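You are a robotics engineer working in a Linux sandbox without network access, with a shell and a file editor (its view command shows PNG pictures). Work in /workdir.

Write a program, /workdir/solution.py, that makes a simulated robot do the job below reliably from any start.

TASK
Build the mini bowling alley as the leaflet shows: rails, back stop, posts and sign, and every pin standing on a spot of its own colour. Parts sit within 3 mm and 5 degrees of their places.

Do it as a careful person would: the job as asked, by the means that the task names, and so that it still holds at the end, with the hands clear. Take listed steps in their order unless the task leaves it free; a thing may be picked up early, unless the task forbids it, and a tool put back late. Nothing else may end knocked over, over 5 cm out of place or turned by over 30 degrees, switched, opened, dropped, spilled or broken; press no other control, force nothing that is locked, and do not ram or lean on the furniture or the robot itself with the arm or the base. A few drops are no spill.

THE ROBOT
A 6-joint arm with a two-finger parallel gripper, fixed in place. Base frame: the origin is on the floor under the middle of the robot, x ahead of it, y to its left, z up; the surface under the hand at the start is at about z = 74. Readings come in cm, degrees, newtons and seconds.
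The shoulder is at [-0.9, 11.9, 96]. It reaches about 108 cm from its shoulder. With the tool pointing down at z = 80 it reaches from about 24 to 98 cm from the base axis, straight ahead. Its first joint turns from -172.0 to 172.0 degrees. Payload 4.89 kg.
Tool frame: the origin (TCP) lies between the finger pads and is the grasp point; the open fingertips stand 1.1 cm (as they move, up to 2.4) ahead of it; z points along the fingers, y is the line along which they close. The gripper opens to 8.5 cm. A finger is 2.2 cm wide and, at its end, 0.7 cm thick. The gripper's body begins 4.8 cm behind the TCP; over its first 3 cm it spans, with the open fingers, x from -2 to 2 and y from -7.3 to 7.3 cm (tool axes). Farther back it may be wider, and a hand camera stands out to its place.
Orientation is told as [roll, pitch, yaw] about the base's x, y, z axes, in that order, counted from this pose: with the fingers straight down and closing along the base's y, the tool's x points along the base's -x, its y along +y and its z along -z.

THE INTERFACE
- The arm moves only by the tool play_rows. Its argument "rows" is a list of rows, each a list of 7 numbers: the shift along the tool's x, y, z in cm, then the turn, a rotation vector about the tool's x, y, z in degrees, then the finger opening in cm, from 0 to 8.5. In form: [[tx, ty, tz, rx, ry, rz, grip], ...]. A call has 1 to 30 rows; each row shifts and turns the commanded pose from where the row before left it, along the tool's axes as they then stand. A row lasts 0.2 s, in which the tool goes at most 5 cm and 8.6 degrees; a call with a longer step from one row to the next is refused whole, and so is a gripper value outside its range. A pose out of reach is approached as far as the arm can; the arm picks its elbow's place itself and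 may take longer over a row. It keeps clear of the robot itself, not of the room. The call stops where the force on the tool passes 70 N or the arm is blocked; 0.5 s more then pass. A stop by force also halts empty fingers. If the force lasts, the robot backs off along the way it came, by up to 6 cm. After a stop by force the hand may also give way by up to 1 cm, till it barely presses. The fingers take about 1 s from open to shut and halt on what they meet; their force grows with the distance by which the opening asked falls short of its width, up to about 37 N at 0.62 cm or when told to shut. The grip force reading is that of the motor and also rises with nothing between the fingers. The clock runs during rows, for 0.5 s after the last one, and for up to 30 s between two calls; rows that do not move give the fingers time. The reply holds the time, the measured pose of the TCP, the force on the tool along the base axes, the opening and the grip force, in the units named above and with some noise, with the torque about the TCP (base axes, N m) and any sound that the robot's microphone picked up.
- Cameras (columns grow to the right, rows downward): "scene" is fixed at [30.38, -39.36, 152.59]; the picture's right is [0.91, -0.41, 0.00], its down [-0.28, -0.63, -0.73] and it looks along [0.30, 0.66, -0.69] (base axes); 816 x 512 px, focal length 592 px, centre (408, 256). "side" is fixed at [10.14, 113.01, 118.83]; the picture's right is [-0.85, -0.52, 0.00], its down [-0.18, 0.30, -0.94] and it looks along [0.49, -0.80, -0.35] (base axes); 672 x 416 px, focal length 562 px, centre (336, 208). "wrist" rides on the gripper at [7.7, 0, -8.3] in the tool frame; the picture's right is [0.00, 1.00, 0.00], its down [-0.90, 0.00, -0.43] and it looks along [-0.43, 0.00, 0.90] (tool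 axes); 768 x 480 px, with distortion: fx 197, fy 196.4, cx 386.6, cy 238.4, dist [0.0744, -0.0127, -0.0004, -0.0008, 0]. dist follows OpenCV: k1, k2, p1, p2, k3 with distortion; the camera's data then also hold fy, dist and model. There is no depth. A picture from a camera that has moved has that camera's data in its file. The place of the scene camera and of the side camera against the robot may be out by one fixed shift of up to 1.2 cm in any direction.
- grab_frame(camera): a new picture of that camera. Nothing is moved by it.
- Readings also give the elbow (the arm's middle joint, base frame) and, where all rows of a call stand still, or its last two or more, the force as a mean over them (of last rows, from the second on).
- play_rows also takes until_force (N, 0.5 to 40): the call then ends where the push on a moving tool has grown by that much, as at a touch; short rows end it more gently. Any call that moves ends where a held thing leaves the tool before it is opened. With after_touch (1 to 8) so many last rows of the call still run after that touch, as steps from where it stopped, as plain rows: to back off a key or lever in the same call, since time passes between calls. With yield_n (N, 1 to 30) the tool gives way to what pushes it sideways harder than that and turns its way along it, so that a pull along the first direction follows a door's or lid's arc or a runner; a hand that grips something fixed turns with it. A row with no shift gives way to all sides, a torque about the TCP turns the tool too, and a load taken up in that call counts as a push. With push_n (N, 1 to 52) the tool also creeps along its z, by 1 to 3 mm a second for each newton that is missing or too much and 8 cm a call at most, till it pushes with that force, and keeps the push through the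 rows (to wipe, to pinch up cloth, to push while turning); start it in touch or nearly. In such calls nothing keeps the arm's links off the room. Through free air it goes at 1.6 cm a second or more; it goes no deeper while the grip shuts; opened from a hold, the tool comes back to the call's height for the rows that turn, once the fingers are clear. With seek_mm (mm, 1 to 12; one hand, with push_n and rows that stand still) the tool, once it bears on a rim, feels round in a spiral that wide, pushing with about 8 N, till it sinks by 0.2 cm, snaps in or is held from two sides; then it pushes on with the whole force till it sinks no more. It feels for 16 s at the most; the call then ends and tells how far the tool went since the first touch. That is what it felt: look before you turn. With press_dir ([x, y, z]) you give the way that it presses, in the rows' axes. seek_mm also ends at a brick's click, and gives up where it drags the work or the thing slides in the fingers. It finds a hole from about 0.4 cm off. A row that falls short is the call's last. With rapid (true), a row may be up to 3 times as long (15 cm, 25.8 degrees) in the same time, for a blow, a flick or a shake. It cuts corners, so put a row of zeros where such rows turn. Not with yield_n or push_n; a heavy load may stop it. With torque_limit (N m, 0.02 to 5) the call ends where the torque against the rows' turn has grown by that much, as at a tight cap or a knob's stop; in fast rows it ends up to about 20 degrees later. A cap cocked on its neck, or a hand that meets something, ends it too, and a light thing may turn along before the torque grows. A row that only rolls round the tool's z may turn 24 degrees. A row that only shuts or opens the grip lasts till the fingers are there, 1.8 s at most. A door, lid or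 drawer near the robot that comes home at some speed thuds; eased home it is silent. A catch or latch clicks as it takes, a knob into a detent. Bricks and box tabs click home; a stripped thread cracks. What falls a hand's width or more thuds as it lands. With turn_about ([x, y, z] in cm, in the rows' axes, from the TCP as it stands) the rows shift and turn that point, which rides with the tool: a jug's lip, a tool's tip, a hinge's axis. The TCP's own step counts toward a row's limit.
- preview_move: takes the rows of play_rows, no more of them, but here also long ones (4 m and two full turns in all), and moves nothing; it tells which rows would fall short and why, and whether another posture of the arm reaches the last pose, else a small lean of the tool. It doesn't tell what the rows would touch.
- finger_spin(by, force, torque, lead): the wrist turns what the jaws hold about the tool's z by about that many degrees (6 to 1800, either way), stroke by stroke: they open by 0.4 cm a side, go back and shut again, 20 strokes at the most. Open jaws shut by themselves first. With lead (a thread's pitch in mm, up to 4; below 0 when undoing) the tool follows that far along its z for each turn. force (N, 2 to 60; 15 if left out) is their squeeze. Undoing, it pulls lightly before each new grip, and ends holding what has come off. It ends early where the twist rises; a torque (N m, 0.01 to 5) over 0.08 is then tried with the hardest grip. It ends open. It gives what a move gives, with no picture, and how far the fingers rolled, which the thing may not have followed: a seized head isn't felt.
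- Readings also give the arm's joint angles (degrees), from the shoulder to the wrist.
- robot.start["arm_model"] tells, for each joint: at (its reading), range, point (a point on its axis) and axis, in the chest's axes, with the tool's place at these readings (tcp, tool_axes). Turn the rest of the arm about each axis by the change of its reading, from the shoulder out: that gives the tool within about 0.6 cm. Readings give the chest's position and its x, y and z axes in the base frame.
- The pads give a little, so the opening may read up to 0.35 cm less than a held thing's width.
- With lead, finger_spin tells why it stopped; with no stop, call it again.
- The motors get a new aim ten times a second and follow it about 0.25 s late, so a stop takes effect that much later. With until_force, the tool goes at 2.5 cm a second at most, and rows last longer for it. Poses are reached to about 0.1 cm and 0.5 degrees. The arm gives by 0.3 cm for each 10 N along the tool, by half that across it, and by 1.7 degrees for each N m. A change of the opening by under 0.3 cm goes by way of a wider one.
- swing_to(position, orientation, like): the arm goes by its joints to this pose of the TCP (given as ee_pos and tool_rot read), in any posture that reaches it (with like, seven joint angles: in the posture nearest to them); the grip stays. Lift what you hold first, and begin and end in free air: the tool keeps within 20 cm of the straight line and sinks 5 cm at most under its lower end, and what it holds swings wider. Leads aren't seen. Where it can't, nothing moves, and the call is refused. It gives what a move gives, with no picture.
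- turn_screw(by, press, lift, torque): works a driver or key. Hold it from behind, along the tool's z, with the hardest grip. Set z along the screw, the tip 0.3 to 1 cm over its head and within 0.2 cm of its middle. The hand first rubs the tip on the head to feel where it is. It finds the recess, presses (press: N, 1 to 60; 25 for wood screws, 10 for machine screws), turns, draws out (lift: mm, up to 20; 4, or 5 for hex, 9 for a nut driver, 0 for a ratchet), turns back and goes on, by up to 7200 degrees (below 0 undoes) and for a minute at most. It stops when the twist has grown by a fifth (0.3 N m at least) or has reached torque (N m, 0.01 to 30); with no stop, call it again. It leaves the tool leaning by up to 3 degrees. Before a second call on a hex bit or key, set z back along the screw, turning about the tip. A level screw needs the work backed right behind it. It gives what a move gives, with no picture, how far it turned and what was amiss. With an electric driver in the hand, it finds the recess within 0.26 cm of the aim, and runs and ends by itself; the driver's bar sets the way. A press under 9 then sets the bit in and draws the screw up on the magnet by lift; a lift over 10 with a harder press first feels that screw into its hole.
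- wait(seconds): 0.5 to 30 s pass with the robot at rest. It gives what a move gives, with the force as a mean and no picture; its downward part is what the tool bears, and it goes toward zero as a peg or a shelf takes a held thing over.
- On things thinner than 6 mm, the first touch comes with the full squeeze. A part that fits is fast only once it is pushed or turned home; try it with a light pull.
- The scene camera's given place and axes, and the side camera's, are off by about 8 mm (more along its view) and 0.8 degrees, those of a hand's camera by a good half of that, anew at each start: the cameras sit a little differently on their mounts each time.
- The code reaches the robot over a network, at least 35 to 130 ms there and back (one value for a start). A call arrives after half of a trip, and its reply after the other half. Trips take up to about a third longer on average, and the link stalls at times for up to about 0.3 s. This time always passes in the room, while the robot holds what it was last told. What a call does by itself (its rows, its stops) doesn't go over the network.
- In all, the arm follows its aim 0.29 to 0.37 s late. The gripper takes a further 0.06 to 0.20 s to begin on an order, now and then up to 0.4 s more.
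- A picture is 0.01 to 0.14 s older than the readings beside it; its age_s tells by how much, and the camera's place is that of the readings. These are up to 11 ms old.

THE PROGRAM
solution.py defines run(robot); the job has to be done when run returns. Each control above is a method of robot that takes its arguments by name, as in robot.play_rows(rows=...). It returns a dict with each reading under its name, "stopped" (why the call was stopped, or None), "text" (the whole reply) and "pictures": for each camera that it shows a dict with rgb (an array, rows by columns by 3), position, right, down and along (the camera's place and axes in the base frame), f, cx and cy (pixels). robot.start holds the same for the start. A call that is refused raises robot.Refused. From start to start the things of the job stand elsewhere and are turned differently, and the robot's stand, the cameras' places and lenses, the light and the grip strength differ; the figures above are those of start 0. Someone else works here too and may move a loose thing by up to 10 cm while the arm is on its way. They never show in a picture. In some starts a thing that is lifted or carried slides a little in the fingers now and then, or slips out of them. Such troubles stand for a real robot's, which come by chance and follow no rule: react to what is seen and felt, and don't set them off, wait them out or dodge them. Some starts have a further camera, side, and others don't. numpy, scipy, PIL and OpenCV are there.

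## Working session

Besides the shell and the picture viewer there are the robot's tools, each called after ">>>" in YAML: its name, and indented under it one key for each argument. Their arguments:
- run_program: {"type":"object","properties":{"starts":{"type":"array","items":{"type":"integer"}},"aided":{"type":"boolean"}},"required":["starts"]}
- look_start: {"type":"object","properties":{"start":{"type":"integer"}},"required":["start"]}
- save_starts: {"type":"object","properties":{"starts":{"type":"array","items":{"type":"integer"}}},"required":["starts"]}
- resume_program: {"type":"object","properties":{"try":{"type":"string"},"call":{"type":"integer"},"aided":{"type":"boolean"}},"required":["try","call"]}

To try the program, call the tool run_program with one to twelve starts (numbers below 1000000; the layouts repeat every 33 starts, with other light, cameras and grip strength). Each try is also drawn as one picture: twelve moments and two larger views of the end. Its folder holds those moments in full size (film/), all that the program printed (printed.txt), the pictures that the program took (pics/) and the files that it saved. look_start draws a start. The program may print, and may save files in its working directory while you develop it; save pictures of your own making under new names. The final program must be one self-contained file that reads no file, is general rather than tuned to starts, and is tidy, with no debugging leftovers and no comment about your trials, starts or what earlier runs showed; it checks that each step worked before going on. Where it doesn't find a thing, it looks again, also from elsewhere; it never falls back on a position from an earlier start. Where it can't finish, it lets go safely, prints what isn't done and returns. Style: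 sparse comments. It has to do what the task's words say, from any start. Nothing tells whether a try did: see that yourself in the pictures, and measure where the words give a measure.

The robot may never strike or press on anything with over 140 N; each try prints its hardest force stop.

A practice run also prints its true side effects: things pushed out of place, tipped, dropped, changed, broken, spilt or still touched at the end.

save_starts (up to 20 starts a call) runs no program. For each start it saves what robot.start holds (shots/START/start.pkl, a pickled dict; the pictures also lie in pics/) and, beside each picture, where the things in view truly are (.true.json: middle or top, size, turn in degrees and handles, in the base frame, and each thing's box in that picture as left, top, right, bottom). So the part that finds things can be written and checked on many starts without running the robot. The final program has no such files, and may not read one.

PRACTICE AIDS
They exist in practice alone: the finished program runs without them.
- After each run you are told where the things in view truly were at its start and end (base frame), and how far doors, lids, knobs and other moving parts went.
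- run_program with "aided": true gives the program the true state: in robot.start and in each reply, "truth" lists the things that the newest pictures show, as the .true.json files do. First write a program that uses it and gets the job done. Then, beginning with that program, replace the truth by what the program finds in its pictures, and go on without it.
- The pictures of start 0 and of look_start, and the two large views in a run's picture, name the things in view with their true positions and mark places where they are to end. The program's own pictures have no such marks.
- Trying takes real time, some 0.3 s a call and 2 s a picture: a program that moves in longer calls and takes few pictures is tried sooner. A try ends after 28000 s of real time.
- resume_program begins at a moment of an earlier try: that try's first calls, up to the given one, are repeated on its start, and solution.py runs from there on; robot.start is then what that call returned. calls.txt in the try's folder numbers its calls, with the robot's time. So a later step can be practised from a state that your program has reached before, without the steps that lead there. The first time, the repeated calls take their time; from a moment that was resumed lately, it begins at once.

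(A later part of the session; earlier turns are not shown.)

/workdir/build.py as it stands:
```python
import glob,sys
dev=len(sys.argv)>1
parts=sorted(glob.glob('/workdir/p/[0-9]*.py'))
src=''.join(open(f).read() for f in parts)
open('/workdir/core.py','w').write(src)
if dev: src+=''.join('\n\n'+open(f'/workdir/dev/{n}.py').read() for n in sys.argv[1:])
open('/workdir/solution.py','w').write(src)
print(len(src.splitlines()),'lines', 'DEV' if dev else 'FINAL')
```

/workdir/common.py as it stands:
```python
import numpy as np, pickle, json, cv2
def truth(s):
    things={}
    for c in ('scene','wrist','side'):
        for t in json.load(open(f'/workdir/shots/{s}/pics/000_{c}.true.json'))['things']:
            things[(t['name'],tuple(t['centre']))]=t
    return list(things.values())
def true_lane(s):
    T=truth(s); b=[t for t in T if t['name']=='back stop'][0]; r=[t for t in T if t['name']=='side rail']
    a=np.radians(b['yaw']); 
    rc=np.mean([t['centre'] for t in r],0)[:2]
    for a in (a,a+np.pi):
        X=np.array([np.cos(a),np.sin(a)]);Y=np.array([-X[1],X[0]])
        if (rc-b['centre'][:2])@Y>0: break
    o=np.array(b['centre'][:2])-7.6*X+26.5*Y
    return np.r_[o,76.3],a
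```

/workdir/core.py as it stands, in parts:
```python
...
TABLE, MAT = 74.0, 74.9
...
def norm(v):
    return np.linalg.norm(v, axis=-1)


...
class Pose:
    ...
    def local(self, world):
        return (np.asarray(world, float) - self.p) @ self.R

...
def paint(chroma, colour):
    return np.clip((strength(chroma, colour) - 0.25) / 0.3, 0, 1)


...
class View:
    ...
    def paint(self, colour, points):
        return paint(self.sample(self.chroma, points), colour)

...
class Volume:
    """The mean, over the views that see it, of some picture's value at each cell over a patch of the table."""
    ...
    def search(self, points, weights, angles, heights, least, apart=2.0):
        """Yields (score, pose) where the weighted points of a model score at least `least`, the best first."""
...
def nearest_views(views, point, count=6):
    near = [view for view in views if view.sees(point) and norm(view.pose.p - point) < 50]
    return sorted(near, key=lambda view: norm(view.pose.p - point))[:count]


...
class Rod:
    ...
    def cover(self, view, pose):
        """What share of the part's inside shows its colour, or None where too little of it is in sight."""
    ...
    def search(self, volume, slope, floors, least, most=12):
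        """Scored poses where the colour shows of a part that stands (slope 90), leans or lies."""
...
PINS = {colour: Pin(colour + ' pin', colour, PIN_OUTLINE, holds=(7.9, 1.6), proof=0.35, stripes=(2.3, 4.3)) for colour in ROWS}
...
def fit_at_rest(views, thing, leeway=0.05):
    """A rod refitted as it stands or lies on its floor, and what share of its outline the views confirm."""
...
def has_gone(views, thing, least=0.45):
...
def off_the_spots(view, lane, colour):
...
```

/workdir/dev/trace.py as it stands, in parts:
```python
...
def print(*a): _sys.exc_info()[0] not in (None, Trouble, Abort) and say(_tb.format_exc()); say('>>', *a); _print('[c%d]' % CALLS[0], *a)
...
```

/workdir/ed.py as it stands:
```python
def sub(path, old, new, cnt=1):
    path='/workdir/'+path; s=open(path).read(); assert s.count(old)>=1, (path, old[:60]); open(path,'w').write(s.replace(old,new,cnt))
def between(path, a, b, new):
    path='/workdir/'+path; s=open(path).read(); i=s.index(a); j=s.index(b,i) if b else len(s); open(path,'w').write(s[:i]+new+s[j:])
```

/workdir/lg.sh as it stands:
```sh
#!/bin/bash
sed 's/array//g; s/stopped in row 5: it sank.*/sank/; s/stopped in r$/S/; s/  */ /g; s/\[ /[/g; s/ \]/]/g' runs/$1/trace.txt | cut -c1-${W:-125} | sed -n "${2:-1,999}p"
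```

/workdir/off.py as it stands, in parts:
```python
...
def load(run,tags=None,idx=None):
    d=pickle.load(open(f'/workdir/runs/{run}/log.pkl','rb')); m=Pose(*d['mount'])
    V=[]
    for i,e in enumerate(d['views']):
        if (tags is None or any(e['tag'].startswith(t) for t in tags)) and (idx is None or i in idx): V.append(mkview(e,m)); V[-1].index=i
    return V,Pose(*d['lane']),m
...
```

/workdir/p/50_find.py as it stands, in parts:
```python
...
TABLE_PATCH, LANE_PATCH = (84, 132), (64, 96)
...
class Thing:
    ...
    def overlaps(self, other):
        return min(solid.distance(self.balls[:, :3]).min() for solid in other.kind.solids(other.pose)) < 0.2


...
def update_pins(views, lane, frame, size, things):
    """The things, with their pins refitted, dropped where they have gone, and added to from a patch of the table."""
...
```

>>> run_program:
  starts: [153,154,158]
  aided: true

```text
start 153: the program ran to its end; ended at 806 s after 547 calls; force stops 0; side effects: none; picture: runs/042_start153/film.png
truly, at the start (base frame, cm): side rail middle [76.8, 26.0, 78.2], turned -90.0 degrees; side rail middle [81.0, 26.0, 78.2], turned -90.0 degrees; back stop middle [70.0, -0.5, 79.3], turned 0.0 degrees; dowel post middle [65.0, -12.5, 81.6], turned -90.0 degrees; dowel post middle [71.0, -12.5, 81.6], turned -90.0 degrees; strike sign middle [54.8, -4.9, 77.6], turned 180.0 degrees; red bottle pin middle [52.9, 53.5, 79.1], turned 76.0 degrees; yellow bottle pin middle [75.9, 72.5, 78.2], turned -178.0 degrees; yellow bottle pin middle [50.6, 72.9, 78.2], turned -150.0 degrees; green bottle pin middle [54.3, 59.0, 79.1], turned -112.0 degrees; green bottle pin middle [65.9, 67.7, 79.1], turned 158.0 degrees; green bottle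 pin middle [88.7, 65.7, 78.2], turned 92.0 degrees; blue bottle pin middle [57.4, 64.8, 79.1], turned 45.0 degrees; blue bottle pin middle [66.6, 74.1, 78.2], turned 20.0 degrees; blue bottle pin middle [67.4, 58.8, 79.1], turned -90.0 degrees; blue bottle pin middle [75.3, 55.9, 79.1], turned -37.0 degrees
truly, at the end (base frame, cm): side rail middle [72.2, 26.8, 78.4], turned -90.0 degrees; side rail middle [52.6, 26.9, 78.4], turned -90.0 degrees; back stop middle [62.4, 9.2, 80.4], turned 0.0 degrees; dowel post middle [69.4, 6.0, 83.0], turned -90.0 degrees; dowel post middle [55.4, 6.0, 83.0], turned 120.0 degrees; strike sign middle [62.4, 6.0, 88.5], turned -180.0 degrees; red bottle pin middle [62.4, 24.8, 80.5], turned 76.0 degrees; yellow bottle pin middle [64.5, 21.0, 80.5], turned 77.0 degrees; yellow bottle pin middle [60.1, 20.9, 80.5], turned -179.0 degrees; green bottle pin middle [57.9, 16.9, 80.5], turned -127.0 degrees; green bottle pin middle [62.4, 17.0, 80.5], turned 98.0 degrees; green bottle pin middle [66.9, 17.1, 80.5], turned -117.0 degrees; blue bottle pin middle [64.7, 13.2, 80.5], turned -60.0 degrees; blue bottle pin middle [60.2, 13.2, 80.5], turned 155.0 degrees; blue bottle pin middle [55.6, 13.1, 80.5], turned 165.0 degrees; blue bottle pin middle [69.1, 13.1, 80.5], turned -81.0 degrees
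[c182] sign: it does not show where it was
[c352] pin: not found
[c410] pin: not found
[c545] The bowling alley is built.
[c545] errors r0.16 r0.06 b0.06 p0.02 p0.01 s0.01 b0.06 b0.08 b0.09 b0.06 g0.13 g0.03 g0.07 y0.06 y0.17 r0.02

start 154: the program ran to its end; ended at 777 s after 463 calls; force stops 0; side effects: none; picture: runs/042_start154/film.png
truly, at the start (base frame, cm): side rail middle [76.8, 16.0, 78.2], turned -90.0 degrees; side rail middle [81.0, 16.0, 78.2], turned -90.0 degrees; back stop middle [70.0, -10.5, 79.3], turned 0.0 degrees; dowel post middle [65.0, -22.5, 81.6], turned -90.0 degrees; dowel post middle [71.0, -22.5, 81.6], turned -90.0 degrees; strike sign middle [62.6, -16.1, 77.6], turned 16.0 degrees; red bottle pin middle [53.0, 44.5, 79.1], turned -59.0 degrees; yellow bottle pin middle [75.9, 53.9, 79.1], turned -127.0 degrees; yellow bottle pin middle [62.5, 52.3, 79.1], turned 121.0 degrees; green bottle pin middle [72.6, 64.5, 78.2], turned 87.0 degrees; green bottle pin middle [88.8, 43.6, 78.2], turned 2.0 degrees; green bottle pin middle [70.1, 51.0, 79.1], turned 2.0 degrees; blue bottle pin middle [59.8, 46.2, 79.1], turned 12.0 degrees; blue bottle pin middle [53.2, 53.3, 79.1], turned -180.0 degrees; blue bottle pin middle [81.7, 54.2, 79.1], turned -20.0 degrees; blue bottle pin middle [54.1, 58.7, 79.1], turned 120.0 degrees
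truly, at the end (base frame, cm): side rail middle [52.5, 16.7, 78.4], turned -90.0 degrees; side rail middle [72.0, 16.6, 78.4], turned -90.0 degrees; back stop middle [62.2, -0.9, 80.4], turned 0.0 degrees; dowel post middle [69.2, -4.1, 83.0], turned -91.0 degrees; dowel post middle [55.2, -4.1, 83.0], turned 120.0 degrees; strike sign middle [62.2, -4.1, 88.5], turned 0.0 degrees; red bottle pin middle [62.2, 14.6, 80.5], turned -59.0 degrees; yellow bottle pin middle [59.9, 10.7, 80.5], turned -127.0 degrees; yellow bottle pin middle [64.4, 10.7, 80.5], turned 121.0 degrees; green bottle pin middle [62.2, 6.9, 80.5], turned 103.0 degrees; green bottle pin middle [66.7, 6.9, 80.5], turned 122.0 degrees; green bottle pin middle [57.6, 6.9, 80.5], turned 31.0 degrees; blue bottle pin middle [68.9, 3.0, 80.5], turned -78.0 degrees; blue bottle pin middle [64.5, 2.9, 80.5], turned -165.0 degrees; blue bottle pin middle [59.9, 2.9, 80.5], turned -155.0 degrees; blue bottle pin middle [55.4, 2.9, 80.5], turned 90.0 degrees
[c184] sign: it does not show where it was
[c461] The bowling alley is built.
[c461] errors r0.09 r0.04 b0.07 p0.07 p0.07 s0.06 b0.15 b0.13 b0.14 b0.04 g0.10 g0.04 g0.04 y0.14 y0.12 r0.12

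start 158: the program ran to its end; ended at 890 s after 588 calls; force stops 0; side effects: none; picture: runs/042_start158/film.png
truly, at the start (base frame, cm): side rail middle [71.8, 21.0, 78.2], turned -90.0 degrees; side rail middle [76.0, 21.0, 78.2], turned -90.0 degrees; back stop middle [65.0, -5.5, 79.3], turned 0.0 degrees; dowel post middle [60.0, -17.5, 81.6], turned -90.0 degrees; dowel post middle [66.0, -17.5, 81.6], turned -90.0 degrees; strike sign middle [52.0, -27.1, 76.7], turned 2.0 degrees; red bottle pin middle [60.1, 45.8, 79.1], turned -3.0 degrees; yellow bottle pin middle [67.6, 56.1, 79.1], turned 169.0 degrees; yellow bottle pin middle [51.1, 53.9, 79.1], turned 14.0 degrees; green bottle pin middle [46.4, 48.6, 79.1], turned -153.0 degrees; green bottle pin middle [47.7, 69.5, 78.2], turned -67.0 degrees; green bottle pin middle [66.1, 62.5, 79.1], turned 2.0 degrees; blue bottle pin middle [56.9, 51.3, 79.1], turned 13.0 degrees; blue bottle pin middle [56.6, 60.9, 79.1], turned -90.0 degrees; blue bottle pin middle [79.2, 66.9, 78.2], turned 37.0 degrees; blue bottle pin middle [48.2, 62.9, 79.1], turned -26.0 degrees
truly, at the end (base frame, cm): side rail middle [47.4, 21.7, 78.4], turned -90.0 degrees; side rail middle [67.0, 21.7, 78.4], turned -90.0 degrees; back stop middle [57.3, 4.1, 80.4], turned 0.0 degrees; dowel post middle [64.2, 0.9, 83.0], turned -90.0 degrees; dowel post middle [50.3, 0.9, 83.0], turned -90.0 degrees; strike sign middle [57.3, 0.9, 88.5], turned 0.0 degrees; red bottle pin middle [57.2, 19.8, 80.5], turned -48.0 degrees; yellow bottle pin middle [55.0, 15.7, 80.5], turned -177.0 degrees; yellow bottle pin middle [59.5, 15.8, 80.5], turned 89.0 degrees; green bottle pin middle [57.2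, 11.8, 80.5], turned -138.0 degrees; green bottle pin middle [61.7, 11.8, 80.5], turned -112.0 degrees; green bottle pin middle [52.8, 11.9, 80.5], turned 47.0 degrees; blue bottle pin middle [64.1, 8.1, 80.5], turned -19.0 degrees; blue bottle pin middle [50.5, 7.9, 80.5], turned -74.0 degrees; blue bottle pin middle [59.5, 8.1, 80.5], turned -174.0 degrees; blue bottle pin middle [55.0, 8.0, 80.5], turned -27.0 degrees
[c248] sign: it does not show where it was
[c426] pin: not found
[c586] The bowling alley is built.
[c586] errors r0.09 r0.08 b0.08 p0.06 p0.04 s0.06 b0.11 b0.02 b0.08 b0.14 g0.07 g0.12 g0.12 y0.11 y0.02 r0.10
```

```bash
cd /workdir; for r in 153 158; do echo $r; W=230 ./lg.sh 042_start$r | grep "stock\|SHIFT\|>>\|\] pins\|lane moved" | cut -d' ' -f2-; done
```

```text
153
c59 p29] stock bl bl bl bl gr gr gr ye ye re ra ra ba si po po
c59 p29] SHIFT blue pin [8.53 2.05 0.]
c59 p29] SHIFT green pin [4.64 3.2 0.]
c59 p29] SHIFT yellow pin [0.64 -2.99 0.]
c59 p29] SHIFT sign [-0.79 3.76 0.]
c59 p29] SHIFT lane [3.13 -2.68 0.]
c70 p33] lane moved [-3.05 2.82 0.] -2.65
c79 p35] lane moved [0.06 0.05 0.] -0.07
c182 p67] >> sign: it does not show where it was
c232 p91] stock bl bl bl gr gr ye re ra* ra* ba* po* po* gr ye si
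c352 p123] >> pin: not found
c362 p127] pins b*(0.00,0.06) b*(-0.07,-0.02) b*(-0.00,0.17) g*(0.00,-0.01) g*(-0.14,-0.13) y(13.53,46.52) r(-9.48,27.53) g*(0.02,0.12) y(-11.75,46.96)
c410 p151] stock bl* bl* bl* gr* gr* ye re ra* ra* ba* po* po* gr* ye si*
c410 p151] >> pin: not found
c421 p155] pins b*(0.04,0.12) b*(-0.04,0.01) b*(0.02,0.15) g*(0.02,0.03) g*(-0.08,-0.11) y(13.49,46.53) r(-9.48,27.53) g*(0.02,0.13) y(-11.75,46.96) b(12.90,29.91)
c444 p163] pins b*(0.03,0.14) b*(-0.02,0.02) b*(0.04,0.17) g*(0.03,0.05) g*(-0.09,-0.10) y(13.49,46.53) r(-9.48,27.53) g*(0.04,0.14) y(-11.75,46.96) b(6.72,-12.63)
c482 p175] pins b*(0.03,0.10) b*(-0.03,0.04) b*(0.03,0.18) g*(0.02,0.06) g*(-0.07,-0.09) y(13.49,46.53) r(-9.48,27.53) g*(0.04,0.11) y(-2.06,-5.04) b*(-0.07,-0.06)
c543 p195] pins b*(0.03,0.08) b*(-0.03,-0.01) b*(0.04,0.14) g*(0.02,0.06) g*(-0.07,-0.10) y*(-0.11,0.13) r*(0.05,-0.03) g*(0.03,0.14) y*(-0.08,0.05) b*(-0.07,-0.00)
c545 p195] >> The bowling alley is built.
c545 p195] >> errors r0.16 r0.06 b0.06 p0.02 p0.01 s0.01 b0.06 b0.08 b0.09 b0.06 g0.13 g0.03 g0.07 y0.06 y0.17 r0.02
158
c61 p30] stock bl bl bl bl gr gr gr ye ye re ra ra ba po po
c109 p54] stock bl bl bl bl gr gr gr ye ye re ra ra ba si po po
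c109 p54] SHIFT blue pin [-3.04 3.63 0.]
c109 p54] SHIFT green pin [-1.56 -7.51 0.]
c109 p54] SHIFT yellow pin [4.07 0.26 0.]
c109 p54] SHIFT sign [-5.36 -1.08 0.]
c109 p54] SHIFT lane [-0.73 -3.43 0.]
c120 p58] lane moved [0.72 3.45 0.] 0.06
c126 p60] lane moved [-0.16 -0.1 0.] 0.01
c248 p103] >> sign: it does not show where it was
c298 p127] stock bl bl bl gr gr ye re ra* ra* ba* po* po* gr ye si
c379 p151] pins b*(0.04,0.01) b*(-0.02,0.04) b*(-0.02,0.13) g(8.91,41.62) g(-10.77,27.75) y(10.39,35.22) r(2.89,24.93) g(-9.47,48.61) y(-6.10,33.03)
c426 p163] >> pin: not found
c436 p167] pins b*(-0.02,-0.13) b*(-0.04,0.07) b*(-0.00,0.13) g*(0.05,0.05) g*(-0.05,-0.14) y(10.39,35.22) r(2.89,24.93) g*(-0.06,-0.05) y(-6.10,33.03)
c484 p191] stock bl* bl* bl* gr* gr* ye re ra* ra* ba* po* po* gr* ye si* blL
c523 p203] pins b*(-0.01,0.02) b*(0.01,0.12) g*(0.08,-0.01) g*(-0.04,-0.15) y(10.39,35.22) r(2.89,24.93) g*(-0.05,-0.07) y(-6.10,33.03) b*(0.09,0.10) b*(-0.02,-0.09)
c584 p223] pins b*(-0.05,0.03) b*(-0.01,0.12) g*(0.04,0.03) g*(-0.08,-0.12) y*(-0.02,-0.03) r*(-0.04,0.06) g*(-0.07,-0.05) y*(-0.02,0.08) b*(0.06,0.13) b*(-0.02,-0.08)
c586 p223] >> The bowling alley is built.
c586 p223] >> errors r0.09 r0.08 b0.08 p0.06 p0.04 s0.06 b0.11 b0.02 b0.08 b0.14 g0.07 g0.12 g0.12 y0.11 y0.02 r0.10
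```

```bash
cd /workdir && python - <<'E'
from ed import sub as S, between as B
S('p/50_find.py','''    rivals = []
    for _, guess in sorted(guesses, key=lambda guess: -guess[0]):
        rough = Thing(kind, guess)
        if sum(support > 0.6 for support, _ in rivals) >= 4 * count \\
                or any(rough.overlaps(thing) for support, thing in rivals if support > 0.6):
            continue
''','''    rivals, alike = [], [thing for thing in others if thing.kind is kind]
    for _, guess in sorted(guesses, key=lambda guess: -guess[0]):
        rough, proven = Thing(kind, guess), [thing for support, thing in rivals if support > 0.6]
        if len(proven) >= 4 * count + 4 or any(map(rough.overlaps, proven + alike)):
            continue
''')
S('p/50_find.py','rivals, alike = [], [','rivals, known = [], [')
S('p/50_find.py','proven + alike','proven + known')
E
python build.py log trace; cat > t99.py <<'E'
from off import *
for run,a,b in (('042_start153',67,91),('042_start153',127,151),('042_start158',103,127),('042_start158',167,191),('037_start73',225,249)):
    V,lane,m=load(run,idx=range(a,b))
    T=list({(t['name'],tuple(t['centre'])):t for v in V for t in v.truth if 'pin' in t['name']}.values())
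    sh=lambda T:' '.join('%s%s%s'%(t.kind.name[0],'' if t.upright else 'L',lane.local(t.middle)[:2].round(1).tolist()) for t in T)
    allp=update_pins(V,lane,lane,TABLE_PATCH,[]); print(run,len(allp),len(T),[(t['name'][0],lane.local(t['centre']).round(1).tolist(),t['tilt']) for t in T if t['tilt']>5], sh([t for t in allp if not t.upright]))
    t0=time.time(); bad=[]
    for x in [t for t in allp if t.kind.colour=='blue']:
        r=update_pins(V,lane,lane,TABLE_PATCH,[Thing(t.kind,t.pose) for t in allp if t is not x])
        if not any(norm(t.middle-x.middle)<0.5 for t in r): bad.append(x)
    print('  missed',sh(bad),'%.0f'%(time.time()-t0))
E
python t99.py
```

```text
2285 lines DEV
042_start153 10 10 [] 
  missed  9
042_start153 10 10 [] 
  missed  8
042_start158 10 10 [] 
  missed  9
042_start158 10 10 [('b', [-1.2, 25.4, 0.5], 83)] bL[-1.3, 25.2]
  missed  8
037_start73 8 10 [('b', [-16.7, 32.2, -0.9], 90)] bL[-16.9, 32.3]
  missed  23
```

```bash
cd /workdir && cat > t99.py <<'E'
from off import *
import core
V,lane,m=load('037_start73',idx=range(225,249))
T=list({(t['name'],tuple(t['centre'])):t for v in V for t in v.truth if 'pin' in t['name']}.values())
allp=update_pins(V,lane,lane,TABLE_PATCH,[])
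print([lane.local(v.pose.p)[:2].round(0).astype(int).tolist() for v in V])
for t in T:
    c=np.array(t['centre'])
    if not any(norm(p.middle-c)<1.5 for p in allp):
        k=PINS[t['name'].split()[0]]; th=Thing(k,Pose(c-4.22*Z))
        print(t['name'],lane.local(c),len(nearest_views(V,th.middle)),fit_at_rest(V,th)[1],has_gone(V,th))
        vol=Volume(V,lambda view: paint(view.chroma,k.colour),lane,TABLE_PATCH,lambda view: off_the_spots(view,lane,k.colour))
        print('  ',[(round(s,2),lane.local(p.p)[:2].round(0).tolist()) for s,p in k.search(vol,90,[TABLE,MAT,76.3],0.1)][:6])
        print('  ',[None if (x:=k.cover(v,th.pose)) is None else round(x,2) for v in nearest_views(V,th.middle,24)])
E
python t99.py
```

```text
[[2, 50], [-10, 50], [-22, 50], [-22, 36], [-10, 36], [2, 36], [2, 22], [-10, 22], [-22, 22], [-22, 8], [-10, 8], [2, 8], [2, -6], [-10, -6], [-22, -6], [-22, -20], [-10, -20], [2, -20], [2, -34], [-10, -34], [-22, -34], [-22, -48], [-10, -48], [2, -48]]
yellow bottle pin [16.98 38.07  2.75] 1 1.0 False
   [(0.81, [-1.0, 39.0]), (0.76, [17.0, 39.0]), (0.74, [16.0, 38.0]), (0.69, [-1.0, 41.0]), (0.5, [15.0, 34.0]), (0.47, [-2.0, 37.0])]
   [np.float64(0.8)]
green bottle pin [31.79 31.8   1.85] 0 0.0 False
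   [(0.81, [16.0, 22.0]), (0.8, [-10.0, 40.0]), (0.75, [-10.0, 42.0]), (0.74, [17.0, 23.0]), (0.51, [15.0, 20.0]), (0.47, [17.0, 25.0])]
   []
```

```bash
cd /workdir; ls; wc -l p/*.py
```

```text
a0.txt
a1.txt
ba1.py
ba2.py
build.py
cal5.npy
caps.npy
col.py
col2.py
common.py
core.py
dev
e1.py
e10.py
e11.py
e12.py
e2.py
e3.py
e4.py
e5.py
e6.py
e7.py
e8.py
e9.py
ed.py
ev.py
g1.py
g2.py
g3.py
geo.py
held_cases.pkl
lg.sh
loc_cases.pkl
mkres.py
mock.py
mon.sh
mount4.npy
mv.py
off.py
or1.py
p
p_bak_ctx10
p_bak_ctx12
p_bak_ctx13
p_bak_ctx8
p_bak_ctx9
pics
reg.py
runs
shots
solution.py
src
start0
t1.py
t10.py
t11.py
t12.py
t13.py
t14.py
t15.py
t16.py
t17.py
t18.py
t19.py
t2.py
t20.py
t21.py
t22.py
t23.py
t24.py
t25.py
t26.py
t27.py
t28.py
t29.py
t3.py
t30.py
t31.py
t32.py
t33.py
t34.py
t35.py
t36.py
t37.py
t38.py
t39.py
t4.py
t40.py
t41.py
t42.py
t43.py
t44.py
t45.py
t5.py
t50.py
t51.py
t52.py
t53.py
t54.py
t55.py
t56.py
t57.py
t58.py
t59.py
t6.py
t60.py
t61.py
t62.py
t63.py
t64.py
t65.py
t66.py
t67.py
t68.py
t69.py
t7.py
t70.py
t71.py
t72.py
t73.py
t74.py
t75.py
t76.py
t77.py
t78.py
t79.py
t8.py
t80.py
t81.py
t82.py
t83.py
t84.py
t85.py
t86.py
t87.py
t88.py
t89.py
t9.py
t90.py
t91.py
t92.py
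t93.py
t94.py
t95.py
t96.py
t97.py
t98.py
t99.py
tab.py
tab2.py
tl.py
tri.py
v
   329 p/10_base.py
   153 p/20_arm.py
    81 p/30_lane.py
   530 p/40_parts.py
   261 p/50_find.py
   139 p/60_room.py
   681 p/70_job.py
  2174 total
```

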